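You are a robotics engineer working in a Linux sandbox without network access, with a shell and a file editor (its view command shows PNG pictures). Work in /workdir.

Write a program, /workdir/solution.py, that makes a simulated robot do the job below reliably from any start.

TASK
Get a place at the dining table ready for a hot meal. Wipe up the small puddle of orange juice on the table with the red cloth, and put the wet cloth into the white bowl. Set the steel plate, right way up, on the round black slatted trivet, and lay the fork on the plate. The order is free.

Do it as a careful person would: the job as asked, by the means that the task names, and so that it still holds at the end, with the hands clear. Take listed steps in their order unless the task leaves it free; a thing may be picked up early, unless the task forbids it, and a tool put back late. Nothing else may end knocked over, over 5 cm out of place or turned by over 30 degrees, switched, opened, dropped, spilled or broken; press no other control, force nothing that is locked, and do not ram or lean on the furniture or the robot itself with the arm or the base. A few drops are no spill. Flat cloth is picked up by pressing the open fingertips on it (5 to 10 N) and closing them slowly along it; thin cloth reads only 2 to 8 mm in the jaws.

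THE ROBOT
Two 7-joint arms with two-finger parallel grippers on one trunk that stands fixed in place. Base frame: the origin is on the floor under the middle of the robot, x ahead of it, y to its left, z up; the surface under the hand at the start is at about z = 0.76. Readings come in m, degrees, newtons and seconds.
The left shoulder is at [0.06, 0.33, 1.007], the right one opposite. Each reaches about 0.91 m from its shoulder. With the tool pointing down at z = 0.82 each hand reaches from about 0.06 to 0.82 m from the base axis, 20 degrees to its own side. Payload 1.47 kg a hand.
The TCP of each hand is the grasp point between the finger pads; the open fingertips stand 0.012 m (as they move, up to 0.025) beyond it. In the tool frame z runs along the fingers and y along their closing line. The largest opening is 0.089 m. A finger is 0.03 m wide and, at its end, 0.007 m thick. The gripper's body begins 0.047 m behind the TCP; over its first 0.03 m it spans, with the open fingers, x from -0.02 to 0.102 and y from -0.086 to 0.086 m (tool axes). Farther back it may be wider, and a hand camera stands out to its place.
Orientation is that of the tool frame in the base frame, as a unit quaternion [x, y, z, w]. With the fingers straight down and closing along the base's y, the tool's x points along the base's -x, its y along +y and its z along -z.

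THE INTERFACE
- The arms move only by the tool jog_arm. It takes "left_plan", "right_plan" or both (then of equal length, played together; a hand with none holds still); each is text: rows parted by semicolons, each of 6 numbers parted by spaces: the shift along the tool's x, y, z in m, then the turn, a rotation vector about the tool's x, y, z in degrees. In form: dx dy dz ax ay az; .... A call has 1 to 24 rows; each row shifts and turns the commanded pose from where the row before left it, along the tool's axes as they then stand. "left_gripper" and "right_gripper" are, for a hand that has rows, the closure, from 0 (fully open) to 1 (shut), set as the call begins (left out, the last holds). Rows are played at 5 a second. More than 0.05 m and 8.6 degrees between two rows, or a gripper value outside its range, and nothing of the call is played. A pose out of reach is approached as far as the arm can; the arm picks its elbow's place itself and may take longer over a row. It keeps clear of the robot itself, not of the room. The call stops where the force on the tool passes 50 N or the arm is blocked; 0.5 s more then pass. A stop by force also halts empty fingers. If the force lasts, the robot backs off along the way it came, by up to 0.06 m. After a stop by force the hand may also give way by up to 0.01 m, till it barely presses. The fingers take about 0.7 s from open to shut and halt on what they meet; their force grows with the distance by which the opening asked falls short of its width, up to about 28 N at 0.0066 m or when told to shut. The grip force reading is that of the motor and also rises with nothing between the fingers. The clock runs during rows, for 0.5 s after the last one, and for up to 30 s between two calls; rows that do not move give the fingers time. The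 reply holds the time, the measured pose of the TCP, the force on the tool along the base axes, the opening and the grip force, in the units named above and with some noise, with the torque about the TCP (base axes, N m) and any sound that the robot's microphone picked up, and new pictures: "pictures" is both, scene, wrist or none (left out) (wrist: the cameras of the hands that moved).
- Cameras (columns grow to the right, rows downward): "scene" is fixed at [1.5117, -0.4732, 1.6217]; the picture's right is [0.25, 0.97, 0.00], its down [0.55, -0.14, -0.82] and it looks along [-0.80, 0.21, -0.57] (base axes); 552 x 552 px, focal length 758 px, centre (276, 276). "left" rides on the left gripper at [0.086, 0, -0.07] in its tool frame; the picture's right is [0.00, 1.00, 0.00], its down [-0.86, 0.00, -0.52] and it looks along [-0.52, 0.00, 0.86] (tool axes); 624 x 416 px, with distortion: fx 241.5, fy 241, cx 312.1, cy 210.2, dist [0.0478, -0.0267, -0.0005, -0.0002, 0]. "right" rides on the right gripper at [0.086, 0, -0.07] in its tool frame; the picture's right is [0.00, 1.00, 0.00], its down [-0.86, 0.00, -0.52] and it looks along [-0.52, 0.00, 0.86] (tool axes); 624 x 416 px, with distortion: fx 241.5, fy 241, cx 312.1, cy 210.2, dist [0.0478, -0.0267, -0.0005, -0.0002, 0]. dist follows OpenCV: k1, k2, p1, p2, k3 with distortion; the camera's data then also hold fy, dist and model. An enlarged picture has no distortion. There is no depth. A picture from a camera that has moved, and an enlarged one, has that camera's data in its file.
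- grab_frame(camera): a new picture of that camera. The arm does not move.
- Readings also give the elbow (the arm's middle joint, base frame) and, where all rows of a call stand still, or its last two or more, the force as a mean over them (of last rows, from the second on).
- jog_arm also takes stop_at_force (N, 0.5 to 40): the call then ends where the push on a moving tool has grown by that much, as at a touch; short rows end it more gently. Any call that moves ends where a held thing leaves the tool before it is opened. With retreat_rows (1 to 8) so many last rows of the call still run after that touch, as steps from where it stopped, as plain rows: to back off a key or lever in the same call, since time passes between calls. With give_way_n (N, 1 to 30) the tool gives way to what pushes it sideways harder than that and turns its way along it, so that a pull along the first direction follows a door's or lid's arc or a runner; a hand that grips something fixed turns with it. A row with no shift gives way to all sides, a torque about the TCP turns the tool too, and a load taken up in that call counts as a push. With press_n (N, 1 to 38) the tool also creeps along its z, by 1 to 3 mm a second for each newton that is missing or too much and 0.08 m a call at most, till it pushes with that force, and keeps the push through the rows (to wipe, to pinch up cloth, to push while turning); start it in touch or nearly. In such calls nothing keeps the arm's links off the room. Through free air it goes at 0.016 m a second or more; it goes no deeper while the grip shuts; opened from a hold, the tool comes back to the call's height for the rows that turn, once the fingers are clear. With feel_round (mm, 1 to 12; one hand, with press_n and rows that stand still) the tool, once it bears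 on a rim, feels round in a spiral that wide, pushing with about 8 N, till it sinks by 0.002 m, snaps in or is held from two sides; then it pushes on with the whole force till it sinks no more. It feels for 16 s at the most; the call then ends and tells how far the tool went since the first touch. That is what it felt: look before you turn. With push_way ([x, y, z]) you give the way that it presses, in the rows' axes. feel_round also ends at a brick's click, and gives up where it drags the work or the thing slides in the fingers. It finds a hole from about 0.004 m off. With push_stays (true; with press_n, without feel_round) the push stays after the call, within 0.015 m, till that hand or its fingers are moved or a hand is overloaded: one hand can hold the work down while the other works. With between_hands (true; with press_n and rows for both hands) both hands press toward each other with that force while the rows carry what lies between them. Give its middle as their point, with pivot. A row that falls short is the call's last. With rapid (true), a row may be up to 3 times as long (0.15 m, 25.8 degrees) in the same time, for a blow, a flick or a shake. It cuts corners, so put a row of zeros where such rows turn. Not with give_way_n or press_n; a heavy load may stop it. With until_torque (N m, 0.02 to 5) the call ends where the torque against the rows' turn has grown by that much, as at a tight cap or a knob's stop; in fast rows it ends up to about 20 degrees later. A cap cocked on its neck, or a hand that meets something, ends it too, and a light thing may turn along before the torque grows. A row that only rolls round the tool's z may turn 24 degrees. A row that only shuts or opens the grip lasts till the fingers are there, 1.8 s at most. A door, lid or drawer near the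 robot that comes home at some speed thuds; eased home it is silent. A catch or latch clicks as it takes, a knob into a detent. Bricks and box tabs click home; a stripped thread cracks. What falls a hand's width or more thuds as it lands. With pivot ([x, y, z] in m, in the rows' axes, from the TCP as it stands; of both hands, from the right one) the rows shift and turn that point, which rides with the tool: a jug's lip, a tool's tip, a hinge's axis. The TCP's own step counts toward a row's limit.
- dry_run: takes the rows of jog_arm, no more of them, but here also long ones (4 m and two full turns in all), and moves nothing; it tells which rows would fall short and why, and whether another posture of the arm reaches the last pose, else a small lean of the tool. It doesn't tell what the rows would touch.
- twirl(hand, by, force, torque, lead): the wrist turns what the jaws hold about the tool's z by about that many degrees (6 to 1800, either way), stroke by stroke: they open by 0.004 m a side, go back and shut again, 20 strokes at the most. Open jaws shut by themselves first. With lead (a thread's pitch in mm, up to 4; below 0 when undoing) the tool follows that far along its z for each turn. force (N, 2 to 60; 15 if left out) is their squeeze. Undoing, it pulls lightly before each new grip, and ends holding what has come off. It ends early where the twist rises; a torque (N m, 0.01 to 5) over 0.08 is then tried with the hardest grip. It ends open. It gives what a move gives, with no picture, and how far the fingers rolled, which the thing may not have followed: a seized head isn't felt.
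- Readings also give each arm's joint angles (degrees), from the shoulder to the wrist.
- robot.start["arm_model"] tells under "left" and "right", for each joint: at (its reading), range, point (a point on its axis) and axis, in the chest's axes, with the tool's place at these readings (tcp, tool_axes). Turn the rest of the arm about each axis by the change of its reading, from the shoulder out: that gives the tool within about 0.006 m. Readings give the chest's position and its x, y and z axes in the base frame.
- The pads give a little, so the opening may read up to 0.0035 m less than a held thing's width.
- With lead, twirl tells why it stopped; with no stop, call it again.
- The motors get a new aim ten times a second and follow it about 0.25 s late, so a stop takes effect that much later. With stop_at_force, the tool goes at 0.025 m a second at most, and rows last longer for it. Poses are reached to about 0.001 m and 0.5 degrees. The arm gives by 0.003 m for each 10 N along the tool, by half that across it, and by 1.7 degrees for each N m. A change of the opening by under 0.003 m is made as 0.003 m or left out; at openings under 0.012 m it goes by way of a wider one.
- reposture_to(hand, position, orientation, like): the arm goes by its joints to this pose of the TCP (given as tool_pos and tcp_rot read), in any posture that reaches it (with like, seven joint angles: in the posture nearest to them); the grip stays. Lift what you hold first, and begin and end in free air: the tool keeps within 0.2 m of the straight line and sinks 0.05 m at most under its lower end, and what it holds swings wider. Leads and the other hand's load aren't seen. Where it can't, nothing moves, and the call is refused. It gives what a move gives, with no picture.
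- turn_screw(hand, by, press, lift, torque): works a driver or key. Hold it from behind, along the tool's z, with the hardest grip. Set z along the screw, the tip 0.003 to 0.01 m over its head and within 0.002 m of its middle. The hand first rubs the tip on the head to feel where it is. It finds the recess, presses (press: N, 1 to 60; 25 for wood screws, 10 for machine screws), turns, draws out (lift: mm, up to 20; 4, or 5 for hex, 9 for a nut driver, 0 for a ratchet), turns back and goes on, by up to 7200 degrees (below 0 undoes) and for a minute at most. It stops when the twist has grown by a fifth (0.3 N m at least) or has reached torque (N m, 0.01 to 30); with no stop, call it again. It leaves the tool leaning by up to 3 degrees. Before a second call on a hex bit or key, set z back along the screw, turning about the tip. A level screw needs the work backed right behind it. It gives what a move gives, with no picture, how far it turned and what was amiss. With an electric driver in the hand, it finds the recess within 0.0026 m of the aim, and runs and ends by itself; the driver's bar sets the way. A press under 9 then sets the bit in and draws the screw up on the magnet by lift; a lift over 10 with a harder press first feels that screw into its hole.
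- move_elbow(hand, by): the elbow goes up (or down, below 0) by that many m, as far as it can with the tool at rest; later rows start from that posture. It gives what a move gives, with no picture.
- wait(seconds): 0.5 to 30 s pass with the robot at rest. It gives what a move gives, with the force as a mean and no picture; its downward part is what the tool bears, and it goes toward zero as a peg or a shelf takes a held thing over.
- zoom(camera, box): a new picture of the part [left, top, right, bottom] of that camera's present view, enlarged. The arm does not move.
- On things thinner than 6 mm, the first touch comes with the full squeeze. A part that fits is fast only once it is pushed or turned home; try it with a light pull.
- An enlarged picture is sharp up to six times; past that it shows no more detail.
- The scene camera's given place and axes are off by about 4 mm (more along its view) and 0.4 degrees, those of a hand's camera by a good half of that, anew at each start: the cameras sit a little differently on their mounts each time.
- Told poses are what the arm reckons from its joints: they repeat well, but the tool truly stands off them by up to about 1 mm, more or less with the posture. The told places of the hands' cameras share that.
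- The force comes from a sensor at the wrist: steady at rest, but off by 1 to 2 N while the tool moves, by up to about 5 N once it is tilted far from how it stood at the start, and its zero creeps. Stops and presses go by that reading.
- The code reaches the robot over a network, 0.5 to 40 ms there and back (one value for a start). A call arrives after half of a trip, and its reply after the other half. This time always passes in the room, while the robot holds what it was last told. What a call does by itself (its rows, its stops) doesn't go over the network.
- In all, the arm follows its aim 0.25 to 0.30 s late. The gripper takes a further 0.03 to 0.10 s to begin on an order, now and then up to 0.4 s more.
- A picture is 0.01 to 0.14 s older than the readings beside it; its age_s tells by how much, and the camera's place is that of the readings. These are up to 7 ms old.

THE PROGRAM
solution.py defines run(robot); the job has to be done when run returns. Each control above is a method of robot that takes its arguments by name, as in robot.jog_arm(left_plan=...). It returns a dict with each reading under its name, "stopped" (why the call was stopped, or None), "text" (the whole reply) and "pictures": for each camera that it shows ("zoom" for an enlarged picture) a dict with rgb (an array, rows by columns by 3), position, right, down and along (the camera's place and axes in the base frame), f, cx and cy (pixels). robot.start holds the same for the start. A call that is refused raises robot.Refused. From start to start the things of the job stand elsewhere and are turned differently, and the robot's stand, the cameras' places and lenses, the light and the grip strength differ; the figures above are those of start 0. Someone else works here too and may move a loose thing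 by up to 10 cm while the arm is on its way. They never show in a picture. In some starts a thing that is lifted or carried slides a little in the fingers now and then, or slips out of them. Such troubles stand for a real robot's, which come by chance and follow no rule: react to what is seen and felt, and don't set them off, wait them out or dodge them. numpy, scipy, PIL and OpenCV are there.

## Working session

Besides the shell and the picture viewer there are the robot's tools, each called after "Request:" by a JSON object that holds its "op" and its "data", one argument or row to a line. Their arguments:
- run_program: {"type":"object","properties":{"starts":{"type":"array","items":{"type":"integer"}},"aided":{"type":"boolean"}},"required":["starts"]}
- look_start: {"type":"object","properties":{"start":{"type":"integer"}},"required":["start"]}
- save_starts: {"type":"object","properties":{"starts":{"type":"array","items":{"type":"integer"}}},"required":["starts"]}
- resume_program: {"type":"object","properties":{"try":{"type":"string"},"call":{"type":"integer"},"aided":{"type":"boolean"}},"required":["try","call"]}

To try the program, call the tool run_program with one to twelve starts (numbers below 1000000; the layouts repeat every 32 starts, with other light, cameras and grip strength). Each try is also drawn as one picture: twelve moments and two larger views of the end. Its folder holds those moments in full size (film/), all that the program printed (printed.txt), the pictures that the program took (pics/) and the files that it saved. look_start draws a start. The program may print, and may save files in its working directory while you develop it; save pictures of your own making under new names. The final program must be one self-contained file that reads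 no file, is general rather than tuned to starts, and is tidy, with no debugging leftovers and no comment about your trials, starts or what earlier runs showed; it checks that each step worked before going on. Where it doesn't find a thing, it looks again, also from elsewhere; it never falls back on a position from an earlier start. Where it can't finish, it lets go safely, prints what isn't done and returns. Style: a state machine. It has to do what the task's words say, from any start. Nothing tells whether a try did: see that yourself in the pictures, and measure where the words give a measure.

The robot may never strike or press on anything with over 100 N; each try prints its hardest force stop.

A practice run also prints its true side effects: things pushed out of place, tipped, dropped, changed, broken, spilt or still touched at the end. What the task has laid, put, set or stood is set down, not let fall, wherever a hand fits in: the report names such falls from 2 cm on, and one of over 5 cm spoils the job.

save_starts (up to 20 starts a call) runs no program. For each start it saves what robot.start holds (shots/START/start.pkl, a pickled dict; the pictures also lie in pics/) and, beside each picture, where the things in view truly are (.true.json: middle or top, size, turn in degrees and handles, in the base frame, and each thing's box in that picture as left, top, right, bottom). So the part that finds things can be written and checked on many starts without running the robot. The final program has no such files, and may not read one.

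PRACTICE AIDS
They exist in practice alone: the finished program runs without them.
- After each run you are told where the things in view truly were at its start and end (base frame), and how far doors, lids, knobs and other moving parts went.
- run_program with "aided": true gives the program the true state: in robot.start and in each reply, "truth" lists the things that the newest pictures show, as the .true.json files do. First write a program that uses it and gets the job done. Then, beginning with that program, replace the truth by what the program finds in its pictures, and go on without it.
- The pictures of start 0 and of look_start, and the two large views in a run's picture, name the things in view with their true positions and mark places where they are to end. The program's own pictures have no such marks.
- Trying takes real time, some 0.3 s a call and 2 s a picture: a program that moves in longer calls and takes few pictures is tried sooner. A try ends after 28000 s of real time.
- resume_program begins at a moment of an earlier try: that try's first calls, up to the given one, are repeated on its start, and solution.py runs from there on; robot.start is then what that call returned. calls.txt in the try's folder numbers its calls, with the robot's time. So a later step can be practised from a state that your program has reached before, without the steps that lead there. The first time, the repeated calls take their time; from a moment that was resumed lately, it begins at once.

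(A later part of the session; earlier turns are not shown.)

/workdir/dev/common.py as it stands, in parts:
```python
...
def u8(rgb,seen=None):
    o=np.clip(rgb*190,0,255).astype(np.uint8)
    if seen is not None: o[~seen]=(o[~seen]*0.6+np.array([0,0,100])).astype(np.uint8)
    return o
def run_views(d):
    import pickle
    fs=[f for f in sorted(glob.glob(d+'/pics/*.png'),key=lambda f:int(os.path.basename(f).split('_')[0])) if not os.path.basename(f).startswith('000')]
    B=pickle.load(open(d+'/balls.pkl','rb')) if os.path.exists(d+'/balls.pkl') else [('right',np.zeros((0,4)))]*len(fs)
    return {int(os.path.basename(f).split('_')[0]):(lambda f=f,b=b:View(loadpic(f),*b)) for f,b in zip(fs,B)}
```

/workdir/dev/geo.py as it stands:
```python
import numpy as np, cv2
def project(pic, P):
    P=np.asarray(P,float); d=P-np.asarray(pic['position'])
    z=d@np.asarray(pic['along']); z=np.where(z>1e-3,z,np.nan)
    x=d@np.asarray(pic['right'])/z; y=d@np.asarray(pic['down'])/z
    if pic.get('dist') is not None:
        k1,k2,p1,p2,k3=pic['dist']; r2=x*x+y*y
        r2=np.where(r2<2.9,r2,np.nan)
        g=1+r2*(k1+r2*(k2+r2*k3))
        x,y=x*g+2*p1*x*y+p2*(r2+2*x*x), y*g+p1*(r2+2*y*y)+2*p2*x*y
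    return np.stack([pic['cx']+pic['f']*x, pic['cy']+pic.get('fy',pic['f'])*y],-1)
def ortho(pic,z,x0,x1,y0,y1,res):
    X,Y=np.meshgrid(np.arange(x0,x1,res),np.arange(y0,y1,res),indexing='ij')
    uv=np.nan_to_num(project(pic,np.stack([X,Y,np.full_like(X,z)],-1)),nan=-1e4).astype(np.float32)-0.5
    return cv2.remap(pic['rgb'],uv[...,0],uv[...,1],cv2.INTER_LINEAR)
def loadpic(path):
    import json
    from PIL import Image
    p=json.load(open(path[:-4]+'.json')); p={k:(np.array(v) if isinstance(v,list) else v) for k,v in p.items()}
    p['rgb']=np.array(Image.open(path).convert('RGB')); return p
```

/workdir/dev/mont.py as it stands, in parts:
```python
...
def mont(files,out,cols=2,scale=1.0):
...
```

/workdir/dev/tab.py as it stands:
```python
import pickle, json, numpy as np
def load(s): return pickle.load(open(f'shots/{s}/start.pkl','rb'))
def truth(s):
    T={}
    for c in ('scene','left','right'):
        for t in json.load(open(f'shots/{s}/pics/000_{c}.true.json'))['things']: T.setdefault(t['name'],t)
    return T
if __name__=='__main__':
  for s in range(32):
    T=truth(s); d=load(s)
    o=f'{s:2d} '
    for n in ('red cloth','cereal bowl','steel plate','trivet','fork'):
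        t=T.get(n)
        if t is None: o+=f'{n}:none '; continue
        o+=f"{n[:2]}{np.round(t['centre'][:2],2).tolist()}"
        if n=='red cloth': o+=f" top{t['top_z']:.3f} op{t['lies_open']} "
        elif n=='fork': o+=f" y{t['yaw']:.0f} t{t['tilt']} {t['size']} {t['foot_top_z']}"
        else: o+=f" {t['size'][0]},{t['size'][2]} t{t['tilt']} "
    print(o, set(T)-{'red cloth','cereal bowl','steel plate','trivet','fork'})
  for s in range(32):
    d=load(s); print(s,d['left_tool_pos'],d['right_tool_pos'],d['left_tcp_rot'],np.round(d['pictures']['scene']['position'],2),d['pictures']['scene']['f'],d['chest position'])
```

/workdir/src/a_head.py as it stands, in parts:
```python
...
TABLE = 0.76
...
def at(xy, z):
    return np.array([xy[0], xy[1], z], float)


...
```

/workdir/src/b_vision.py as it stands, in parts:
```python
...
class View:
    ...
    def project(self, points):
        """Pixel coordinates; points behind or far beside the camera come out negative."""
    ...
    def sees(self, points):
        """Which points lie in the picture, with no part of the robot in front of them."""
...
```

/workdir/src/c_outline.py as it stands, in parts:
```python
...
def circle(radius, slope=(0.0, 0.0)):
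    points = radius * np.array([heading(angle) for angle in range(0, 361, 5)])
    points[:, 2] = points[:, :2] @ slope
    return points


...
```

```bash
cd /workdir && cat src/f_scene.py src/g_plan.py
```

```text
# ---------------------------------------------------------------- what is known of the table

SEARCH_SPOTS = ((0.60, -0.15), (0.60, 0.12), (0.58, -0.45), (0.84, -0.20), (0.80, 0.10),
                (0.38, -0.15))


class Obstacles:
    """Upright shapes on the table, each as its height and a map of distances to it."""

    def __init__(self, grid, shapes):
        self.grid = grid
        self.maps = [(height, ndimage.distance_transform_edt(~mask) * grid.cell)
                     for mask, height in shapes if mask.any()]

    def distances(self, points):
        cells = tuple(self.grid.cells(points).T)
        return [(height, distance[cells]) for height, distance in self.maps]

    def clearance(self, balls):
        return min(((np.hypot(beside, np.maximum(0, balls[:, 2] - TABLE - height))
                     - balls[:, 3]).min() for height, beside in self.distances(balls)), default=1.0)

    def tallest(self, start, end, radius):
        """The height of the tallest shape within `radius` of a straight way."""
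        way = np.linspace(start[:2], end[:2], 20)
        return max((h for h, beside in self.distances(way) if beside.min() < radius), default=0.0)


class Scene:
    """Where the things are.  Round things are given by the centre of their rim."""

    def __init__(self, rig):
        self.rig = rig
        self.grid = Grid(*WORK_AREA, 0.005)
        self.plate = self.trivet = self.bowl = self.fork = self.cloth = self.puddle = None
        self.plate_slope = np.zeros(2)
        self.fork_hint = self.spill = None
        self.table_dry = self.cloth_in_bowl = False
        self.top = self.clutter = None

    @property
    def plate_on_trivet(self):
        return (self.plate is not None and self.trivet is not None
                and gap(self.plate, self.trivet) < (0.035 if self.fork_on_plate else 0.02))

    @property
    def fork_on_plate(self):
        return (self.plate is not None and self.fork is not None
                and gap(self.fork.centre, self.plate) < 0.05)

    def survey(self):
        """Find everything anew, looking from more places while something is missing."""
        self.rig.park()
        views = self.rig.look_all()
        self.fork = None
        missing = self.take_in(views, views)
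        for spot in ([] if self.fork_hint is None else [self.fork_hint]) + list(SEARCH_SPOTS):
            view = self.rig.look_closely(at(spot, TABLE), 0.35) if missing else None
            if view is not None:
                views.append(view)
                missing = self.take_in(views, [view])
        self.map_table(views)
        self.check_spill(views)
        self.check_bowl()

    def take_in(self, views, fresh):
        """Update the places from the views; True if something is still missing."""
        self.find_plate(views)
        self.find_bowl(views)
        grid = Grid(*WORK_AREA, 0.003)
        cloths = filter(None, (find_cloth(view, grid) for view in views))
        self.cloth = max(cloths, key=lambda c: c[1] ** 2 * c[0].area, default=[None])[0]
        if self.spill is None:
            self.spill = self.puddle = find_puddle(views)
        if self.fork is None:
            self.spot_fork(fresh)
        things = self.plate, self.trivet, self.bowl, self.fork, self.cloth, self.spill
        return any(thing is None for thing in things)

    def find_plate(self, views, near=None):
        """Find the plate and the trivet, which may lie partly or wholly under it."""
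        rough, score = max((find_round(views, PLATE, lift, near=near) for lift in (0, TRIVET.height)),
                           key=lambda found: found[1])
        if score < 0.3:
            self.plate = None
            return
        halfway = TABLE + PLATE.height + TRIVET.height / 2
        rough = fit_rim(views, at(rough, halfway), circle(PLATE.radius), rise=0.016)
        debug("rough plate", rough, score)
        if not self.find_trivet(views, rough) and near is None:
            if rough[2] < halfway:
                self.trivet = None
            elif self.trivet is None or gap(self.trivet, rough) > 0.05:
                self.trivet = at(rough, TABLE + TRIVET.height)
        self.plate, self.plate_slope = self.resting_place(rough)
        self.plate = fit_rim(views, self.plate, circle(PLATE.radius, self.plate_slope))

    def find_trivet(self, views, plate, near=None):
        views = [view.past(plate, PLATE.radius + 0.01) for view in views]
        rough, score = find_round(views, TRIVET, near=near)
        debug('rough trivet', rough, score)
        if score > 0.4:
            self.trivet = fit_rim(views, rough, circle(TRIVET.radius))
        return score > 0.4

    def find_bowl(self, views, near=None):
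        others = [(centre, thing.radius) for centre, thing in ((self.plate, PLATE), (self.trivet, TRIVET))
                  if centre is not None]
        rough, score = find_round(views, BOWL, others=others, near=near)
        self.bowl = fit_rim(views, rough, circle(BOWL.radius)) if score > 0.25 else None

    def resting_place(self, plate):
        """The centre and slope of the plate's rim: on the table, the trivet, or both."""
        apart = np.inf if self.trivet is None else gap(plate, self.trivet)
        if apart < TRIVET.radius:
            return at(plate, TABLE + TRIVET.height + PLATE.height), np.zeros(2)
        if apart > TRIVET.radius + PLATE_FOOT:
            return at(plate, TABLE + PLATE.height), np.zeros(2)
        slope = TRIVET.height / (apart - TRIVET.radius + PLATE_FOOT)
        return (at(plate, TABLE + PLATE.height + slope * PLATE_FOOT),
                slope * unit(self.trivet[:2] - plate[:2]))

    def fork_level(self, point):
        """The point at the height at which a fork would lie there."""
        on_plate = self.plate is not None and gap(point, self.plate) < PLATE.radius
        return at(point, self.plate[2] - 0.017 if on_plate else TABLE)

    def spot_fork(self, views):
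        """Enlarge the fork's last place, then whatever looks like cutlery, till tines show."""
        def places():
            if self.fork_hint is not None:
                yield from ((view, self.fork_hint, 0.08) for view in views)
            for view in views:
                yield from ((view, stick, 0.025) for stick in find_sticks(view))

        for view, place, reach in places():
            place = self.fork_level(place)
            if view.sees(place + circle(0.08)).mean() > 0.7:
                self.fork = fit_fork(self.rig.zoom(view, place, 0.11 + reach), place, reach)
                if self.fork is not None:
                    self.fork_hint = self.fork.centre
                    return

    def check_spill(self, views):
        """Look for juice where the puddle was, from two cameras at least."""
        if self.spill is None:
            return
        place = at(self.spill.centre, TABLE)
        clear = [view for view in views if view.sees(place + circle(0.05)).all()]
        if len(clear) < 2:
            return
        grid = Grid.around(place, 0.15, 0.0015)
        left = [patch for view in clear for patch in find_juice(view, grid, 0.00005)
                if gap(patch.centre, place) < 0.1]
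        self.table_dry = not left
        if left:
            self.puddle = max(left, key=lambda patch: patch.area)

    def check_bowl(self):
        """If the cloth is at the bowl, look from above whether it is all inside."""
        self.cloth_in_bowl = False
        if self.bowl is None or self.cloth is None or gap(self.cloth.centre, self.bowl) > 0.15:
            return
        view = self.rig.look_closely(self.bowl, 0.28)
        if view is not None:
            grid = Grid.around(self.bowl, 0.2, 0.002)
            rgb, seen = view.from_above(grid, self.bowl[2])
            red = grid.grow(grid.shrink(is_red(rgb) & seen, 0.003), 0.003)
            self.cloth_in_bowl = share(grid.distance(self.bowl) < BOWL.radius + 0.012, red) > 0.9

    def shapes(self):
        """The known things by name: where each stands, and how tall it is."""
        grid, shapes = self.grid, {}
        for thing, centre in (PLATE, self.plate), (TRIVET, self.trivet), (BOWL, self.bowl):
            if centre is not None:
                shapes[thing.name] = grid.distance(centre) < thing.radius, centre[2] - TABLE
        if self.fork is not None:
            line = np.linspace(-0.09, 0.09, 40)[:, None] * heading(self.fork.angle)
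            shapes["fork"] = grid.grow(grid.mask(self.fork.centre + line), 0.01), 0.022
        if self.cloth is not None:
            shapes["cloth"] = grid.mask(self.cloth.points), 0.04
        return shapes

    def map_table(self, views):
        """Outline the table top, and mark what else stands on it."""
        grid = self.grid
        flat = [view.from_above(grid, TABLE) for view in views]
        bare = sum(seen & is_table(rgb) for rgb, seen in flat)
        looks = sum(seen for _, seen in flat)
        top = max(patches((bare > 0) & (2 * bare >= looks), grid, 0.0), key=np.sum)
        hull = cv2.convexHull(cv2.findNonZero(top.astype(np.uint8)))
        self.top = cv2.fillConvexPoly(np.zeros(grid.shape, np.uint8), hull, 1) > 0
        clutter = grid.shrink(self.top, 0.01) & (looks > 0) & (bare == 0)
        known = [mask for mask, _ in self.shapes().values()]
        for mask in known + ([] if self.spill is None else [grid.mask(self.spill.points)]):
            clutter &= ~grid.grow(mask, 0.03)
        self.clutter = grid.grow(grid.shrink(clutter, 0.005), 0.005)

    def obstacles(self, *left_out):
        """What a hand has to avoid; a chair is taken to stand at the edge by the trivet."""
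        shapes = {**self.shapes(), "clutter": (self.clutter, 0.06)}
        if self.trivet is not None:
            off_table = ~self.grid.grow(self.top, 0.02)
            shapes["chair"] = off_table & (self.grid.distance(self.trivet) < 0.27), 0.25
        return Obstacles(self.grid, [s for name, s in shapes.items() if name not in left_out])


# ---------------------------------------------------------------- choosing how to hold things

RIM_OPENING, RIM_GRIP = 0.030, 0.004
RIM_DEPTH = 0.027                       # how far the jaws reach over the plate's rim
PICK_SLOPE, CARRY_SLOPE, SET_SLOPE = 36, 11, 23
FORK_OPENING, CLOTH_OPENING = 0.035, 0.07
FORK_HOLD = 0.008                       # from the fork's middle toward the handle's end

RimHold = namedtuple("RimHold", "hand azimuth side")


def cheapest(options, extra_cost):
    """Of (cost, option) pairs, the one for which cost + extra_cost(option) is least."""
    best = np.inf, None
    for cost, option in sorted(options, key=lambda pair: pair[0]):
        if cost >= best[0]:
            break
        best = min(best, (cost + extra_cost(option), option), key=lambda pair: pair[0])
    return best


def choose(options, extra_cost, purpose):
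    cost, option = cheapest(options, extra_cost)
    if cost == np.inf:
        raise StepFailed(f"there is no clear way to {purpose}")
    return option


def risk(hand, poses, obstacles, opening, q=None):
    """A cost for passing near obstacles or joint limits, and the posture at the end.

    Without a posture q to start from, the hand comes to the first pose from above.
    """
    q = hand.aloft(*poses[0])[1] if q is None else q
    postures = None if q is None else hand.follow(poses, q)
    if postures is None:
        return np.inf, None
    model, room = hand.model, 1.0
    gripper = np.vstack([finger_balls(opening), gripper_balls(opening)])
    robot = np.vstack([model.stand_balls(), hand.rig.other(hand).parked_balls])
    for q in postures:
        p, R = model.forward(q)[:2]
        arm = np.vstack([placed(CAMERA_BALLS, p, R), model.link_balls(q)])
        arm = arm[np.linalg.norm(arm[:, :3] - model.shoulder, axis=1) > 0.2]
        body = np.vstack([arm, placed(gripper, p, R)])
        apart = np.linalg.norm(body[:, None, :3] - robot[:, :3], axis=-1) - body[:, 3:] - robot[:, 3]
        room = min(room, obstacles.clearance(body), apart.min(),
                   (arm[:, 2] - arm[:, 3]).min() - TABLE)
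    if room < 0:
        return np.inf, None
    margin = min(model.margin(q) for q in postures)
    return 100 * max(0, 0.03 - room) + 0.1 * max(0, 28 - margin), postures[-1]


def with_tips_at(point, R, opening):
    """The pose in which the fingers' lowest edge is level with a point between their tips."""
    p = point - tip_reach(opening) * R[:, 2]
    return p + UP * (0.012 * abs(R[2, 0]) + (opening / 2 + 0.007) * abs(R[2, 1])), R


def rim_pose(centre, hold, slope, opening):
    """The pose that has the lower pad under the rim of a level plate, sloping down to it."""
    out, slope = heading(hold.azimuth), np.radians(slope)
    along = -out * np.cos(slope) - UP * np.sin(slope)
    upper = -out * np.sin(slope) + UP * np.cos(slope)
    p = (centre + out * PLATE.radius + along * (RIM_DEPTH - tip_reach(opening))
         + upper * (opening / 2 - 0.002))
    return p, tool_axes(along, hold.side * np.cross(UP, out))


def plate_approach(scene, hold):
    """Hovering, beside the rim, and astride it; the lower tip always stays off the table."""
    out = heading(hold.azimuth)
    height = scene.plate[2] + PLATE.radius * (scene.plate_slope @ out[:2])
    too_low = max(0.0, TABLE + PLATE.height - height)
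    centre = at(scene.plate, height + too_low) - out * (0.003 + too_low)
    astride = rim_pose(centre, hold, PICK_SLOPE, RIM_OPENING)
    beside = moved(astride, 0.04 * out)
    return moved(beside, 0.06 * UP), beside, astride


def plate_delivery(centre, target, hold):
    """Over the target at the plate's present height, set down on it, and drawn back."""
    down = rim_pose(at(target, TABLE + TRIVET.height + PLATE.height), hold, SET_SLOPE, RIM_GRIP)
    over = rim_pose(at(target, centre[2]), hold, CARRY_SLOPE, RIM_GRIP)
    return over, down, moved(down, -0.045 * down[1][:, 2])


def plate_carry_height(scene):
    tallest = scene.obstacles("plate", "chair").tallest(scene.plate, scene.trivet, PLATE.radius)
    return TABLE + tallest + 0.033 + PLATE.height


def plate_turns(hold):
    return [(0.012 * abs(by), hold._replace(azimuth=hold.azimuth + by)) for by in range(-90, 91, 15)]


def plan_plate(scene):
    """Where on the rim to take the plate so that it can also be set down."""
    at_pick, at_place = scene.obstacles("plate", "trivet"), scene.obstacles("plate", "trivet")
    if gap(scene.plate, scene.trivet) > TRIVET.radius + PLATE_FOOT:
        at_pick = scene.obstacles("plate")
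    lifted = at(scene.plate, plate_carry_height(scene))

    def cost(hold):
        poses = [*plate_approach(scene, hold), rim_pose(lifted, hold, CARRY_SLOPE, RIM_GRIP)]
        first, q = risk(hold.hand, poses, at_pick, RIM_OPENING)
        if q is None:
            return np.inf
        return first + cheapest(plate_turns(hold), lambda end: risk(
            hold.hand, plate_delivery(lifted, scene.trivet, end), at_place, RIM_GRIP, q)[0])[0]

    options = []
    for hand, azimuth, side in product(scene.rig.hands.values(), range(0, 360, 12), (1, -1)):
        own_side = heading(azimuth)[1] * np.sign(hand.model.shoulder[1])
        downhill = max(0.0, -scene.plate_slope @ heading(azimuth)[:2])
        options.append((15 * gap(hand.model.shoulder, scene.plate) - own_side + 10 * downhill,
                        RimHold(hand, azimuth, side)))
    return choose(options, cost, "take the plate")


def fork_grasp(fork, hold):
    """The pose with the open fingertips on both sides of the handle."""
    pitch, roll, flip = hold
    axis, across = heading(fork.angle), heading(fork.angle + 90)
    R = turn(axis, roll) @ turn(across, pitch) @ tool_axes(-UP, flip * axis)
    return with_tips_at(fork.centre - FORK_HOLD * axis, R, FORK_OPENING)


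def fork_lift(scene, fork, grasp):
    """From the grasp to a pose beside the plate and higher than its rim."""
    rim = scene.plate[2] + 0.02 - fork.centre[2]
    if gap(fork.centre, scene.plate) < PLATE.radius:
        return [moved(grasp, rim * UP)]
    away = unit(at(fork.centre - scene.plate, 0.0))
    beside = at(scene.plate - fork.centre, 0.0) + (PLATE.radius + FORK_LENGTH / 2 + 0.02) * away
    others = scene.obstacles("plate", "trivet", "fork", "chair")
    low = 0.014 + others.tallest(fork.centre, fork.centre + beside, 0.05)
    return [moved(grasp, low * UP), moved(grasp, beside + low * UP),
            moved(grasp, beside + max(low, rim) * UP)]


def fork_delivery(scene, fork, grasp, by):
    """Over the plate, turned by an angle, and laid on it with the tines dipped to its floor."""
    axis = heading(fork.angle + by)
    centre = at(scene.plate, scene.plate[2] - 0.017) - 0.013 * axis
    level = moved(turned(grasp, fork.centre, turn(UP, by)), centre - fork.centre)
    return moved(level, 0.037 * UP), turned(level, centre, turn(np.cross(UP, axis), 9))


def fork_turns():
    return [(0.004 * abs(by), by) for by in range(-180, 181, 15)]


def plan_fork(scene):
    """The hand, and how it leans, to take the fork so that it can also be laid on the plate."""
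    fork, at_place = scene.fork, scene.obstacles("fork", "plate", "trivet")
    beside_plate = gap(fork.centre, scene.plate) > PLATE.radius + 0.06
    at_pick = scene.obstacles("fork") if beside_plate else at_place
    lift = fork_lift(scene, fork, (np.zeros(3), np.eye(3)))

    def cost(option):
        hand, grasp = option[0], fork_grasp(fork, option[1])
        poses = [moved(grasp, 0.07 * UP), grasp] + [moved(grasp, by) for by, _ in lift]
        first, q = risk(hand, poses, at_pick, FORK_OPENING)
        if q is None:
            return np.inf
        return first + cheapest(fork_turns(), lambda by: risk(
            hand, fork_delivery(scene, fork, grasp, by), at_place, 0.02, q)[0])[0]

    holds = product((0, 12, -12, 24, -24, 36, -36, 46, -46), (0, 7, -7, 13, -13, 20, -20, 30, -30), (1, -1))
    options = [((hold[0] / 30) ** 2 + (hold[1] / 12) ** 4, (hand, hold))
               for hold, hand in product(holds, scene.rig.hands.values())]
    return choose(options, cost, "take the fork")


def plan_cloth(scene, hand):
    """The pose that presses the open fingertips on the cloth, as near its middle as may be."""
    grid, cloth = scene.grid, scene.cloth
    depth = ndimage.distance_transform_edt(grid.mask(cloth.points)) * grid.cell
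    inner = grid.place(np.argwhere(depth >= min(0.03, depth.max())))
    in_bowl = scene.bowl is not None and gap(cloth.centre, scene.bowl) < BOWL.radius + 0.03
    obstacles = scene.obstacles("cloth", *["bowl"] * in_bowl)
    options = []
    for nearer, lean in product((0.0, 0.03, 0.06, 0.09), (0, 15, 28, 36, 44, 52)):
        aim = (scene.bowl if in_bowl else cloth.centre)[:2] - nearer * hand.outward(cloth.centre)[:2]
        point = at(inner[np.argmin(np.linalg.norm(inner - aim, axis=1))], TABLE)
        options.append(((nearer / 0.04) ** 2 + (lean / 30) ** 2,
                        with_tips_at(point, hand.leaning(point, lean), CLOTH_OPENING)))
    return choose(options, lambda grasp: risk(
        hand, [moved(grasp, 0.1 * UP), grasp], obstacles, CLOTH_OPENING)[0], "take the cloth")


def plan_wipe(scene, hand, hang):
    """From above the table beside the puddle, down, and to and fro across it."""
    puddle, obstacles = scene.puddle, scene.obstacles("cloth")
    centre, options = at(puddle.centre, TABLE + 0.005), []
    for by, lean in product(range(0, 360, 45), (10, 22, 34, 44)):
        along = heading(bearing(hand.outward(centre)) + by)
        across = np.cross(UP, along)
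        length, width = (np.abs((puddle.points - puddle.centre) @ v[:2]).max() for v in (along, across))
        strokes = [(-1, 0), (1, 0), (1, 1), (-1, 1), (-1, -1), (1, -1), (1, 0), (-1, 0)]
        poses = [with_tips_at(centre + along * a * (length + 0.025) + across * b * 0.7 * width,
                              hand.leaning(centre, lean), 0.0) for a, b in strokes]
        options.append((abs(by - 180) / 200 + (lean / 30) ** 2, [moved(poses[0], hang * UP)] + poses))
    return choose(options, lambda poses: risk(hand, poses, obstacles, 0.01, hand.joints)[0],
                  "wipe the puddle")


def plan_stow(scene, hand, hang):
    """With the cloth hanging over the bowl, and with the fingertips down in it."""
    obstacles, options = scene.obstacles("cloth", "bowl"), []
    for lean in (0, 10, 20, 30):
        down = with_tips_at(scene.bowl - 0.03 * UP, hand.leaning(scene.bowl, lean), 0.0)
        options.append(((lean / 15) ** 2, (moved(down, (hang + 0.03) * UP), down)))
    return choose(options, lambda poses: risk(hand, poses, obstacles, 0.04, hand.joints)[0],
                  "reach the bowl")
```

```bash
cd /workdir && cat src/h_job.py src/z_debug.py; cat dev/common.py dev/log.sh dev/mont.py
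```

```text
# ---------------------------------------------------------------- the state machine

MOST_TRIES = 6


class Job:
    """Each state is a method that returns the next one.

    survey -> take_plate -> set_plate -> survey
    survey -> take_fork -> lay_fork -> survey
    survey -> take_cloth -> wipe -> stow_cloth -> survey
    survey -> finish; a step that fails leads through let_go back to survey.
    """

    def __init__(self, robot):
        self.rig = Rig(robot)
        self.scene = Scene(self.rig)
        self.tries = Counter()
        self.hand = None        # the hand at work
        self.hold = None        # how it holds its load, or None

    def run(self):
        state = self.survey
        while state is not None:
            print(f"{self.rig.readings['time']:6.1f} s  {state.__name__}")
            try:
                state = state()
            except StepFailed as failure:
                print(f"{'':10}{failure}")
                self.tries["failures"] += 1
                state = self.let_go

    def goals(self):
        """Each goal: its words, whether it holds, what it needs, and its first state."""
        s = self.scene
        return (("the plate is not on the trivet", s.plate_on_trivet, (s.plate, s.trivet), self.take_plate),
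                ("the fork is not on the plate", s.fork_on_plate, (s.plate, s.fork), self.take_fork),
                ("the puddle is not wiped up", s.table_dry, (s.cloth, s.puddle), self.take_cloth),
                ("the cloth is not in the bowl", s.cloth_in_bowl, (s.cloth, s.bowl), self.take_cloth))

    def survey(self):
        if self.tries["failures"] > 4 * MOST_TRIES:
            return self.finish
        self.scene.survey()
        report(self)
        for words, holds, needs, state in self.goals():
            if not holds and all(n is not None for n in needs) and self.tries[words] < MOST_TRIES:
                self.tries[words] += 1
                return state
        return self.finish

    def finish(self):
        with suppress(StepFailed):
            self.rig.park()
        undone = [words for words, holds, _, _ in self.goals() if not holds]
        print("Not done: " + "; ".join(undone) + "." if undone else "The place is ready.")

    def let_go(self):
        """Set down whatever is held, and draw the hand back."""
        hand = self.hand
        if hand is not None:
            with suppress(StepFailed):
                if self.hold is not None and hand.opening > EMPTY_GRIP:
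                    hand.feel((at(hand.pose[0], TABLE + 0.02), hand.pose[1]), force=5)
            with suppress(StepFailed):
                hand.grip(max(hand.opening + 0.012, 0.02))
                hand.shift(-0.05 * hand.pose[1][:, 2], step=0.015)
        self.hand = self.hold = None
        return self.survey

    def check_grip(self, name, widest):
        if not EMPTY_GRIP < self.hand.opening < widest:
            raise StepFailed(f"the {name} is not in the grip ({self.hand.opening:.4f} m)")

    # ------------------------------------------------------------ plate

    def take_plate(self):
        scene, hold = self.scene, plan_plate(self.scene)
        hand = self.hand = hold.hand
        planned = scene.plate
        debug("hold", hand.side, hold[1:])
        hand.travel(*plate_approach(scene, hold)[0], opening=RIM_OPENING)
        scene.find_plate(self.rig.look_all(), near=planned)
        debug("plate", scene.plate, scene.trivet)
        if scene.plate is None or gap(scene.plate, planned) > 0.015:
            raise StepFailed("the plate is no longer where it was")
        hover, beside, astride = plate_approach(scene, hold)
        if hand.feel(hover, beside, force=6):
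            raise StepFailed("something is in the way beside the plate")
        hand.feel(astride, force=6)
        debug("astride", hand)
        p, R = hand.pose
        hand.go((p - 0.004 * UP, R), opening=0.014, step=0.002)
        hand.grip(0.0)
        debug("shut", hand)
        self.check_grip("plate", 0.022)
        self.hold = hold
        hand.go(rim_pose(at(scene.plate, plate_carry_height(scene)), hold, CARRY_SLOPE, RIM_GRIP), step=0.008)
        debug("lifted", hand)
        self.check_grip("plate", 0.016)
        return self.set_plate

    def watch_plate(self):
        """Look at the held plate and the trivet: the plate's centre, its slip, and its droop."""
        scene, hand, hold = self.scene, self.hand, self.hold
        self.check_grip("plate", 0.016)
        centre = hand.pose[0] - rim_pose(np.zeros(3), hold, CARRY_SLOPE, RIM_GRIP)[0]
        views = self.rig.look_all()
        seen, tilt, score = fit_held_plate(views, centre, heading(hold.azimuth))
        if score < 0.3:
            raise StepFailed("the plate does not sit in the grip as it should")
        found = scene.find_trivet(views, seen, near=scene.trivet)
        debug("held", centre, seen, tilt, score, found, scene.trivet, hand)
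        droop = (PLATE.radius + PLATE_FOOT) * np.sin(np.radians(tilt))
        return centre, at(seen - centre, 0.0), droop

    def set_plate(self):
        """Carry the plate over in short legs, looking before each, and set it down."""
        scene, hand = self.scene, self.hand
        for _ in range(6):
            centre, slip, droop = self.watch_plate()
            scene.plate = at(centre + slip, TABLE + PLATE.height)
            centre[2] = plate_carry_height(scene) + max(0.0, droop - 0.02)
            obstacles, start = scene.obstacles("plate", "trivet"), self.hold

            def delivery(hold, target=scene.trivet):
                return plate_delivery(centre, target - turn(UP, hold.azimuth - start.azimuth) @ slip, hold)

            end = choose(plate_turns(start), lambda hold: risk(
                hand, delivery(hold), obstacles, RIM_GRIP, hand.joints)[0], "the trivet")
            distance = gap(scene.plate, scene.trivet)
            part = 1 - 0.2 / distance if distance > 0.26 else 1.0
            self.hold = start._replace(azimuth=start.azimuth + part * (end.azimuth - start.azimuth))
            hand.go(rim_pose(centre, start, CARRY_SLOPE, RIM_GRIP),
                    delivery(self.hold, scene.plate + part * (scene.trivet - scene.plate))[0], step=0.02)
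            if distance < 0.02:
                break
        self.check_grip("plate", 0.016)
        hand.feel(delivery(end)[1], force=12)
        debug("down", delivery(end)[1][0], hand)
        p, R = hand.pose
        upper = R[:, 1] * np.sign(R[2, 1])
        hand.go((p + 0.003 * upper, R), opening=0.021, step=0.001)
        self.hold = None
        debug("open", hand)
        hand.shift(-0.045 * R[:, 2], step=0.01)
        return self.survey

    # ------------------------------------------------------------ fork

    def take_fork(self):
        scene = self.scene
        view = self.rig.look_closely(scene.fork.centre, 0.27)
        if view is not None:
            scene.spot_fork([view])
        if scene.fork is None:
            raise StepFailed("the fork is no longer where it was")
        hand, hold = plan_fork(scene)
        self.hand, fork = hand, scene.fork
        debug("fork", fork, hand.side, hold)
        hand.travel(*moved(fork_grasp(fork, hold), 0.07 * UP), opening=FORK_OPENING)
        pose, score = refit_fork(self.rig.look(hand.side), np.hstack(fork))
        debug("hover", pose, score)
        if score < 0.3 or gap(pose, fork.centre) > 0.02:
            raise StepFailed("the fork is no longer where it was")
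        grasp = fork_grasp(fork, hold)
        hand.go(moved(grasp, 0.025 * UP))
        hand.feel(moved(grasp, -0.012 * UP), force=3)
        debug("touch", grasp[0], hand)
        hand.shift(0.002 * UP, opening=0.018)
        hand.feel(moved(hand.pose, -0.012 * UP), force=3, step=0.002)
        hand.shift(0.002 * UP)
        hand.grip(0.0)
        debug("shut", hand)
        self.check_grip("fork", 0.018)
        self.hold = fork, hand.pose
        hand.go(*fork_lift(scene, fork, hand.pose), step=0.02)
        debug("lifted", hand)
        self.check_grip("fork", 0.018)
        return self.lay_fork

    def lay_fork(self):
        scene, hand, (fork, grasp) = self.scene, self.hand, self.hold
        obstacles = scene.obstacles("fork", "plate", "trivet")
        by = choose(fork_turns(), lambda by: risk(
            hand, fork_delivery(scene, fork, grasp, by), obstacles, 0.02, hand.joints)[0], "the plate")
        over, laid = fork_delivery(scene, fork, grasp, by)
        hand.go(over, step=0.025)
        scene.fork_hint = scene.plate
        self.check_grip("fork", 0.018)
        hand.feel(moved(laid, 0.015 * UP), moved(laid, -0.02 * UP), force=3)
        debug("laid", by, laid[0], hand)
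        hand.grip(0.022)
        self.hold = None
        hand.shift(0.05 * UP, step=0.015)
        return self.survey

    # ------------------------------------------------------------ cloth

    def take_cloth(self):
        scene = self.scene
        places = [scene.cloth.centre] + [p for p in (scene.bowl,) if p is not None]
        hand = self.hand = min(self.rig.hands.values(),
                               key=lambda h: max(gap(h.model.shoulder, p) for p in places))
        view = self.rig.look_closely(at(scene.cloth.centre, TABLE), 0.36)
        found = view and find_cloth(view, Grid.around(scene.cloth.centre, 0.3, 0.003))
        debug("cloth", scene.cloth.centre, found and (found[0].centre, found[0].area, found[1]))
        if found and found[1] > 0.7:
            scene.cloth = found[0]
        grasp = plan_cloth(scene, hand)
        hand.travel(*moved(grasp, 0.1 * UP), opening=CLOTH_OPENING)
        view = self.rig.look(hand.side)
        hand.go(moved(grasp, 0.045 * UP))
        hand.feel(moved(grasp, -0.012 * UP), force=5)
        debug("touch", grasp[0], hand)
        hand.shift(0.003 * UP)
        for opening in (0.05, 0.03, 0.015, 0.0):
            hand.grip(opening, rows=1)
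            debug("shut", hand)
        self.check_grip("cloth", 0.04)
        hang = self.hold = 0.05 + np.linalg.norm(scene.cloth.points - grasp[0][:2], axis=1).max()
        p, R = hand.pose
        hand.go((p + 0.1 * UP, R), (p + hang * UP - 0.05 * hand.outward(p), R), step=0.025)
        debug("lifted", hang, hand)
        self.check_grip("cloth", 0.04)
        return self.stow_cloth if scene.table_dry or scene.puddle is None else self.wipe

    def wipe(self):
        scene, hand, hang = self.scene, self.hand, self.hold
        for _ in range(4):
            above, first, *strokes = plan_wipe(scene, hand, hang)
            hand.go(above, moved(first, 0.05 * UP))
            self.check_grip("cloth", 0.04)
            hand.feel(moved(first, -0.005 * UP), force=3)
            debug("touch", first[0], hand)
            height = hand.pose[0][2]
            hand.go(*[(at(p, height), R) for p, R in strokes], step=0.02, press_n=4,
                    push_way=(first[1].T @ -UP).tolist())
            debug("wiped", hand)
            hand.shift(hang * UP)
            self.check_grip("cloth", 0.04)
            if scene.bowl is not None:
                hand.go(plan_stow(scene, hand, hang)[0])
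            scene.check_spill(self.rig.look_all())
            debug("dry", scene.table_dry, scene.puddle.centre, scene.puddle.area)
            if scene.table_dry:
                break
        return self.stow_cloth

    def stow_cloth(self):
        scene, hand, hang = self.scene, self.hand, self.hold
        if scene.bowl is None:
            raise StepFailed("there is no bowl for the cloth")
        hand.go(plan_stow(scene, hand, hang)[0])
        scene.find_bowl(self.rig.look_all(), near=scene.bowl)
        debug("bowl", scene.bowl)
        if scene.bowl is None:
            raise StepFailed("the bowl is no longer where it was")
        above, down = plan_stow(scene, hand, hang)
        hand.go(above, moved(down, 0.04 * UP), step=0.02)
        self.check_grip("cloth", 0.04)
        hand.feel(down, force=3)
        debug("down", down[0], hand)
        hand.grip(0.05)
        self.hold = None
        hand.shift(0.12 * UP, step=0.02)
        return self.survey


def run(robot):
    Job(robot).run()


def debug(*items):
    out=[]
    for i in items:
        if isinstance(i,Hand): out.append(f"{np.round(i.pose[0],4)} w{i.opening:.4f} F{np.round(i.reading('ft_force'),1)} g{i.reading('finger_force')} m{i.model.margin(i.joints):.0f}")
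        elif isinstance(i,float): out.append(f"{i:.4f}")
        else: out.append(str(i))
    print("   .",*out)
np.set_printoptions(precision=3,suppress=True)

def report(job):
    s=job.scene
    debug('plate',s.plate,'trivet',s.trivet,'bowl',s.bowl,'fork',s.fork and (s.fork.centre,round(s.fork.angle)),'cloth',s.cloth and (s.cloth.centre,round(s.cloth.area,4)),'puddle',s.puddle and (s.puddle.centre,round(s.puddle.area,5)),'dry',s.table_dry,'in',s.cloth_in_bowl)


import pickle
_BALLS=[]
_view=Rig.view
def _logged_view(self,picture,camera):
    v=_view(self,picture,camera); _BALLS.append((camera,v.balls)); pickle.dump(_BALLS,open('balls.pkl','wb')); return v
Rig.view=_logged_view
import sys, glob, os, time; sys.path.insert(0,'/workdir/dev')
from tab import load, truth
from mont import mont
from geo import loadpic
for f in sorted(glob.glob('/workdir/src/*.py')): exec(compile(open(f).read(),f,'exec'))
np.set_printoptions(precision=3,suppress=True,linewidth=200)
STARTS=sorted(int(s) for s in os.listdir('/workdir/shots'))
def start_views(d):
    K={h:Kinematics(d,h) for h in SIDES}; V={}
    for cam in ('scene','right','left'):
        B=[]
        for h in SIDES:
            p=np.array(d[h+'_tool_pos']); R=Rot.from_quat(d[h+'_tcp_rot']).as_matrix(); w=d[h+'_gripper_width']
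            B+=[placed(finger_balls(w),p,R),placed(gripper_balls(w),p,R),K[h].stand_balls()]
            if h!=cam: B+=[placed(CAMERA_BALLS,p,R),K[h].link_balls(np.radians(d[h+'_joint angles']))]
        V[cam]=View(d['pictures'][cam],cam,np.vstack(B))
    return V
def u8(rgb,seen=None):
    o=np.clip(rgb*190,0,255).astype(np.uint8)
    if seen is not None: o[~seen]=(o[~seen]*0.6+np.array([0,0,100])).astype(np.uint8)
    return o
def run_views(d):
    import pickle
    fs=[f for f in sorted(glob.glob(d+'/pics/*.png'),key=lambda f:int(os.path.basename(f).split('_')[0])) if not os.path.basename(f).startswith('000')]
    B=pickle.load(open(d+'/balls.pkl','rb')) if os.path.exists(d+'/balls.pkl') else [('right',np.zeros((0,4)))]*len(fs)
    return {int(os.path.basename(f).split('_')[0]):(lambda f=f,b=b:View(loadpic(f),*b)) for f,b in zip(fs,B)}
# usage: log.sh run-prefix [grep pattern] [width]
for d in /workdir/runs/$1*; do echo "== $(basename $d)"; grep -E "${2:-.}" $d/printed.txt | sed -E 's/ +/ /g; s/np.float64//g; s/array//g; s/the commanded pose.*//' | cut -c1-${3:-200}; done
import sys, numpy as np
from PIL import Image, ImageDraw
def mont(files,out,cols=2,scale=1.0):
    ims=[Image.open(f).convert('RGB') if isinstance(f,str) else Image.fromarray(f) for f in files]
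    ims=[i.resize((int(i.width*scale),int(i.height*scale)),Image.LANCZOS) for i in ims]
    W=max(i.width for i in ims); H=max(i.height for i in ims)
    M=Image.new('RGB',(W*cols,H*((len(ims)+cols-1)//cols)))
    for k,i in enumerate(ims):
        if isinstance(files[k],str): ImageDraw.Draw(i).text((2,2),files[k].split('/')[1][:16]+' '+files[k].split('/')[-1][:-4],fill=(0,255,0))
        M.paste(i,(k%cols*W,k//cols*H))
    M.save(out)
if __name__=='__main__':
    mont(sys.argv[3:],'dev/m.png',int(sys.argv[1]),float(sys.argv[2]))
```

```bash
cd /workdir && ls runs | tail -8; sh dev/log.sh 015_start5 . 170 | head -150
```

```text
012_start7
013_start24
014_start21
014_start24
014_start26
015_start1
015_start10
015_start5
== 015_start5
 0.0 s survey
 . rough plate [ 0.345 -0.115 0.788] 0.7175
 . rough trivet [0.525 0.073 0.777] 0.7995
 . fit right [ 0.523 -0.155 0.76 -139.112 0. ] 0.7418 0.8601
 . plate [ 0.346 -0.116 0.786] trivet [0.522 0.072 0.777] bowl [ 0.395 -0.451 0.827] fork (([ 0.523, -0.155, 0.76 ]), -139) cloth (([ 0.687, -0.518]), 0.0295) puddle (([ 
 9.6 s take_plate
 . hold right (300, -1)
 . rough plate [ 0.346 -0.12 0.783] 0.6443
 . rough trivet [0.525 0.07 0.777] 0.7443
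 . plate [ 0.348 -0.119 0.786] [0.523 0.073 0.777]
 . astride [ 0.399 -0.209 0.795] w0.0296 F[ 0.5 -0.7 -0.2] g0.2 m52
 . shut [ 0.399 -0.208 0.792] w0.0128 F[-0.6 -0.4 2.1] g25.1 m53
 . lifted [ 0.404 -0.216 0.835] w0.0063 F[ 0.1 -0.6 -1.4] g19.2 m62
 33.1 s set_plate
 . rough trivet [0.526 0.073 0.777] 0.7807
 . held [ 0.348 -0.118 0.835] [ 0.352 -0.123 0.831] -3.7346 0.7420 True [0.522 0.074 0.777] [ 0.404 -0.216 0.835] w0.0063 F[ 0.1 -0.6 -1.4] g19.2 m62
 . rough trivet [0.525 0.074 0.777] 0.7767
 . held [ 0.389 -0.072 0.836] [ 0.39 -0.08 0.832] -4.7967 0.6794 True [0.522 0.074 0.777] [ 0.427 -0.178 0.835] w0.0063 F[ 0.5 -0.2 -2.4] g19.4 m60
 . rough trivet [0.564 0.035 0.777] 0.3398
 . held [0.518 0.081 0.835] [0.523 0.075 0.834] -3.9860 0.6861 False [0.522 0.074 0.777] [ 0.582 -0.012 0.835] w0.0063 F[-0.4 -0.9 -3.4] g19.3 m30
 . down [ 0.582 -0.013 0.802] [ 0.583 -0.014 0.805] w0.0080 F[ 0.4 -3. 4.3] g23.8 m35
 . open [ 0.581 -0.013 0.805] w0.0212 F[-0.2 -0.6 -0.5] g0.0 m36
 46.8 s survey
 . rough plate [0.521 0.074 0.806] 0.6717
 . rough trivet [0.558 0.088 0.777] 0.3969
 . fit right [ 0.523 -0.154 0.76 -139.03 0. ] 0.7197 0.8494
 . plate [0.52 0.076 0.803] trivet [0.522 0.074 0.777] bowl [ 0.395 -0.45 0.827] fork (([ 0.523, -0.154, 0.76 ]), -139) cloth (([ 0.687, -0.518]), 0.0295) puddle (([ 0.62
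 55.4 s take_fork
 . fit right [ 0.527 -0.153 0.76 -139.081 0. ] 0.6324 0.8452
 . fork Fork(centre=([ 0.527, -0.153, 0.76 ]), angle=(-139.08118954176663), roll=(0.0)) right (0, 0, -1)
 . hover [ 0.524 -0.155 0.76 -139.017 0. ] 0.6479
 . touch [ 0.533 -0.148 0.784] [ 0.533 -0.148 0.785] w0.0353 F[-0.7 0. 0.6] g0.0 m61
 . shut [ 0.533 -0.148 0.787] w0.0088 F[-0.2 0.1 -0.5] g27.9 m61
 . lifted [ 0.533 -0.151 0.851] w0.0088 F[-0.2 0.2 -0.6] g27.9 m63
 70.8 s lay_fork
 . laid 0 [0.533 0.086 0.814] [0.532 0.086 0.822] w0.0088 F[0. 0.5 0.9] g27.9 m68
 78.5 s survey
 . rough plate [0.52 0.074 0.806] 0.6645
 . rough trivet [0.555 0.088 0.777] 0.4062
 . fit right [ 0.518 0.083 0.786 -137.097 0. ] 0.5009 0.6888
 . plate [0.52 0.076 0.803] trivet [0.553 0.083 0.777] bowl [ 0.395 -0.451 0.827] fork (([0.518, 0.083, 0.786]), -137) cloth (([ 0.687, -0.518]), 0.0295) puddle (([ 0.626
 83.9 s take_cloth
 . cloth [ 0.687 -0.518] (([ 0.684, -0.523]), 0.027324, 0.9994959677419355)
 . touch [ 0.685 -0.525 0.778] [ 0.686 -0.525 0.79 ] w0.0703 F[-0.2 0.2 2.5] g0.5 m48
 . shut [ 0.685 -0.525 0.794] w0.0481 F[-0.1 -0.8 3.5] g1.0 m48
 . shut [ 0.686 -0.526 0.795] w0.0275 F[-0.7 -0.5 4.4] g0.8 m47
 . shut [ 0.686 -0.526 0.795] w0.0132 F[-0.8 -0.9 5.2] g1.7 m48
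 . shut [ 0.686 -0.525 0.795] w0.0067 F[ 0.2 -0.7 4.6] g7.9 m48
 . lifted 0.1815 [ 0.638 -0.51 0.973] w0.0063 F[ 0.2 0.4 -0.3] g7.6 m51
 107.5 s wipe
 . touch [ 0.679 -0.296 0.791] [ 0.68 -0.296 0.81 ] w0.0057 F[0.1 0.5 1.5] g5.4 m72
 . wiped [ 0.678 -0.297 0.806] w0.0057 F[-1.5 0.5 3.9] g5.3 m73
 . dry False [ 0.626 -0.299] 0.0030
 . touch [ 0.679 -0.296 0.791] [ 0.68 -0.295 0.81 ] w0.0057 F[-0.1 0.5 2.3] g5.0 m72
 . wiped [ 0.677 -0.297 0.806] w0.0057 F[-1.8 0.3 4.1] g4.8 m73
 . dry False [ 0.626 -0.299] 0.0030
 . touch [ 0.679 -0.296 0.791] [ 0.68 -0.296 0.811] w0.0057 F[0.4 0.5 1.7] g4.8 m73
 . wiped [ 0.678 -0.297 0.8 ] w0.0061 F[-1.3 -0.1 3.8] g5.6 m73
 . dry False [ 0.626 -0.299] 0.0030
 . touch [ 0.679 -0.296 0.791] [ 0.68 -0.296 0.803] w0.0057 F[0.2 0. 2. ] g4.7 m72
 . wiped [ 0.677 -0.297 0.8 ] w0.0057 F[-1.7 0.1 3.6] g4.5 m73
 . dry False [ 0.626 -0.299] 0.0030
 177.7 s stow_cloth
 . bowl [ 0.397 -0.447 0.827]
 . down [ 0.397 -0.447 0.821] [ 0.398 -0.447 0.822] w0.0057 F[-0.1 0.8 0.7] g5.5 m30
 187.0 s survey
 . rough plate [0.52 0.075 0.806] 0.6616
 . rough trivet [0.555 0.088 0.777] 0.4062
 . fit right [ 0.518 0.083 0.786 -136.917 0. ] 0.4766 0.6450
 . plate [0.52 0.076 0.803] trivet [0.553 0.083 0.777] bowl [ 0.395 -0.452 0.827] fork (([0.518, 0.083, 0.786]), -137) cloth (([ 0.353, -0.508]), 0.0088) puddle (([ 0.626
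 196.1 s finish
The place is ready.
```

```bash
cd /workdir && ls runs/015_start5/ runs/015_start5/pics | tr '\n' ' ' | cut -c1-2500; cat runs/015_start5/calls.txt | cut -c1-110 | sed -n 70,110p
```

```text
runs/015_start5/: balls.pkl calls.txt film film.png pics printed.txt solution.py  runs/015_start5/pics: 000_left.json 000_left.png 000_right.json 000_right.png 000_scene.json 000_scene.png 006_right.json 006_right.png 007_left.json 007_left.png 008_scene.json 008_scene.png 009_zoom.json 009_zoom.png 013_right.json 013_right.png 014_left.json 014_left.png 015_scene.json 015_scene.png 023_right.json 023_right.png 024_left.json 024_left.png 025_scene.json 025_scene.png 027_right.json 027_right.png 028_left.json 028_left.png 029_scene.json 029_scene.png 031_right.json 031_right.png 032_left.json 032_left.png 033_scene.json 033_scene.png 043_right.json 043_right.png 044_left.json 044_left.png 045_scene.json 045_scene.png 046_zoom.json 046_zoom.png 049_right.json 049_right.png 050_zoom.json 050_zoom.png 053_right.json 053_right.png 072_right.json 072_right.png 073_left.json 073_left.png 074_scene.json 074_scene.png 075_zoom.json 075_zoom.png 078_right.json 078_right.png 081_right.json 081_right.png 100_right.json 100_right.png 101_left.json 101_left.png 102_scene.json 102_scene.png 110_right.json 110_right.png 111_left.json 111_left.png 112_scene.json 112_scene.png 120_right.json 120_right.png 121_left.json 121_left.png 122_scene.json 122_scene.png 130_right.json 130_right.png 131_left.json 131_left.png 132_scene.json 132_scene.png 134_right.json 134_right.png 135_left.json 135_left.png 136_scene.json 136_scene.png 145_right.json 145_right.png 146_left.json 146_left.png 147_scene.json 147_scene.png 148_zoom.json 148_zoom.png 151_right.json 151_right.png 
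70 92.7 s jog_arm
71 95.2 s jog_arm
72 95.9 s jog_arm
73 97.1 s jog_arm
74 98.3 s jog_arm
75 99.6 s jog_arm
76 105.2 s jog_arm
77 107.5 s jog_arm
78 110.5 s jog_arm
79 112.7 s jog_arm
80 118.0 s jog_arm
81 120.0 s jog_arm
82 121.9 s jog_arm
83 124.6 s jog_arm
84 124.6 s grab_frame
85 124.6 s grab_frame
86 124.7 s grab_frame
87 128.1 s jog_arm
88 130.4 s jog_arm
89 135.7 s jog_arm
90 137.7 s jog_arm
91 139.5 s jog_arm
92 142.2 s jog_arm
93 142.2 s grab_frame
94 142.2 s grab_frame
95 142.2 s grab_frame
96 145.8 s jog_arm
97 148.1 s jog_arm
98 153.4 s jog_arm
99 155.4 s jog_arm
100 157.3 s jog_arm
101 159.9 s jog_arm
102 159.9 s grab_frame
103 159.9 s grab_frame
104 159.9 s grab_frame
105 163.4 s jog_arm
106 165.8 s jog_arm
107 171.2 s jog_arm
108 173.2 s jog_arm
109 174.9 s jog_arm
110 177.7 s jog_arm
```

View /workdir/runs/015_start5/film.png

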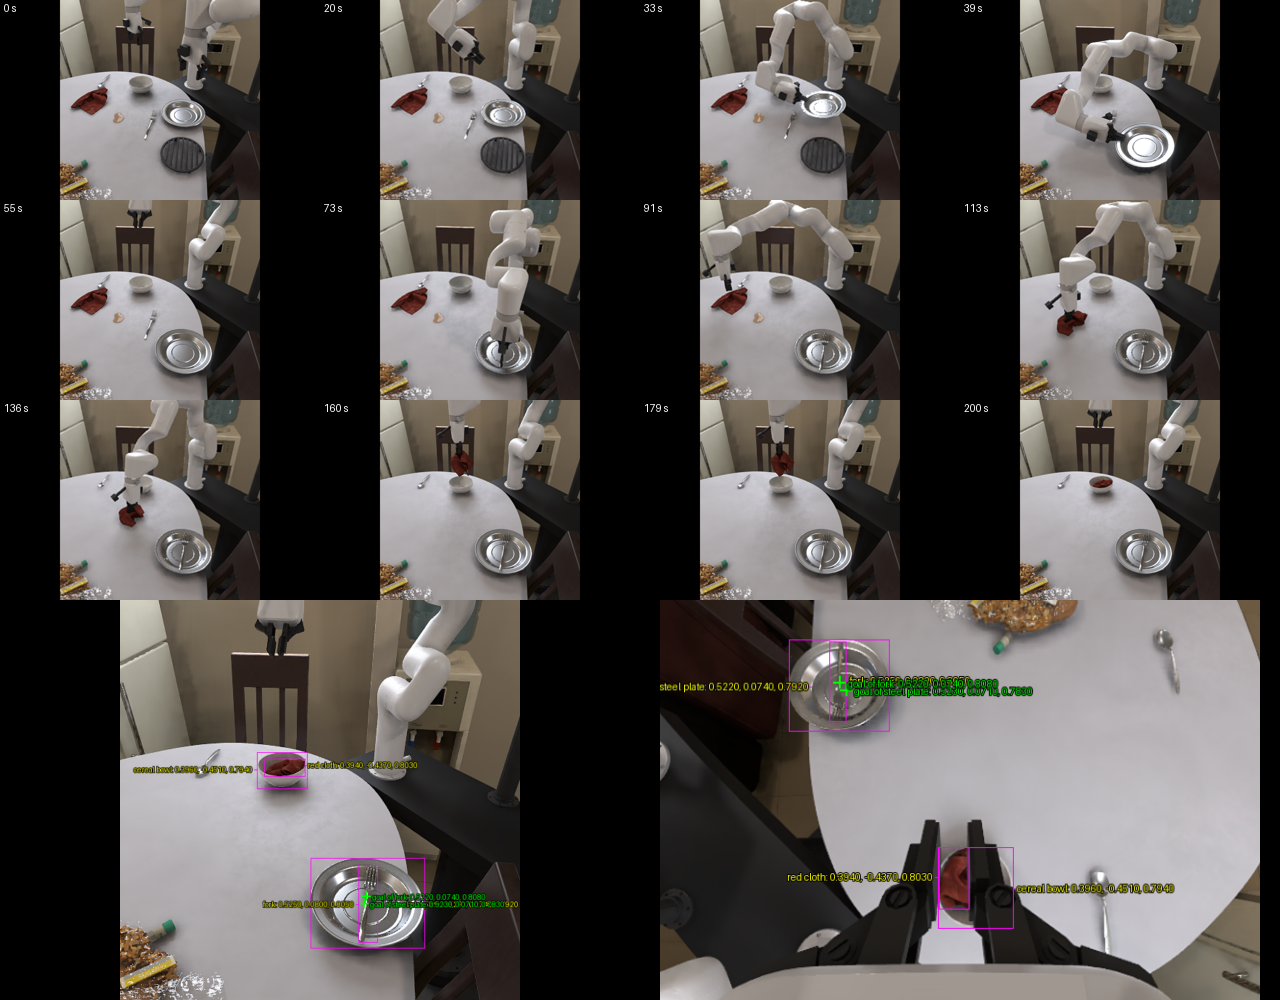

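```bash
cd /workdir && cat > dev/t7.py <<'E'
exec(open('/workdir/dev/common.py').read())
V=run_views('runs/015_start5')
place=at((0.626,-0.299),TABLE)
ims=[]
for n in (100,101,102):
    v=V[n](); print(n,v.camera,v.sees(place+circle(0.05)).mean())
    im=u8(v.rgb).copy()
    for p,s in zip(v.project(place+circle(0.05)),v.sees(place+circle(0.05))): cv2.circle(im,tuple(int(x) for x in p),1,(0,255,0) if s else (255,0,0),-1)
    ims.append(im)
mont(ims,'dev/m.png',3,0.7)
E
python dev/t7.py
```

```text
100 right 0.3287671232876712
101 left 0.8493150684931506
102 scene 1.0
```

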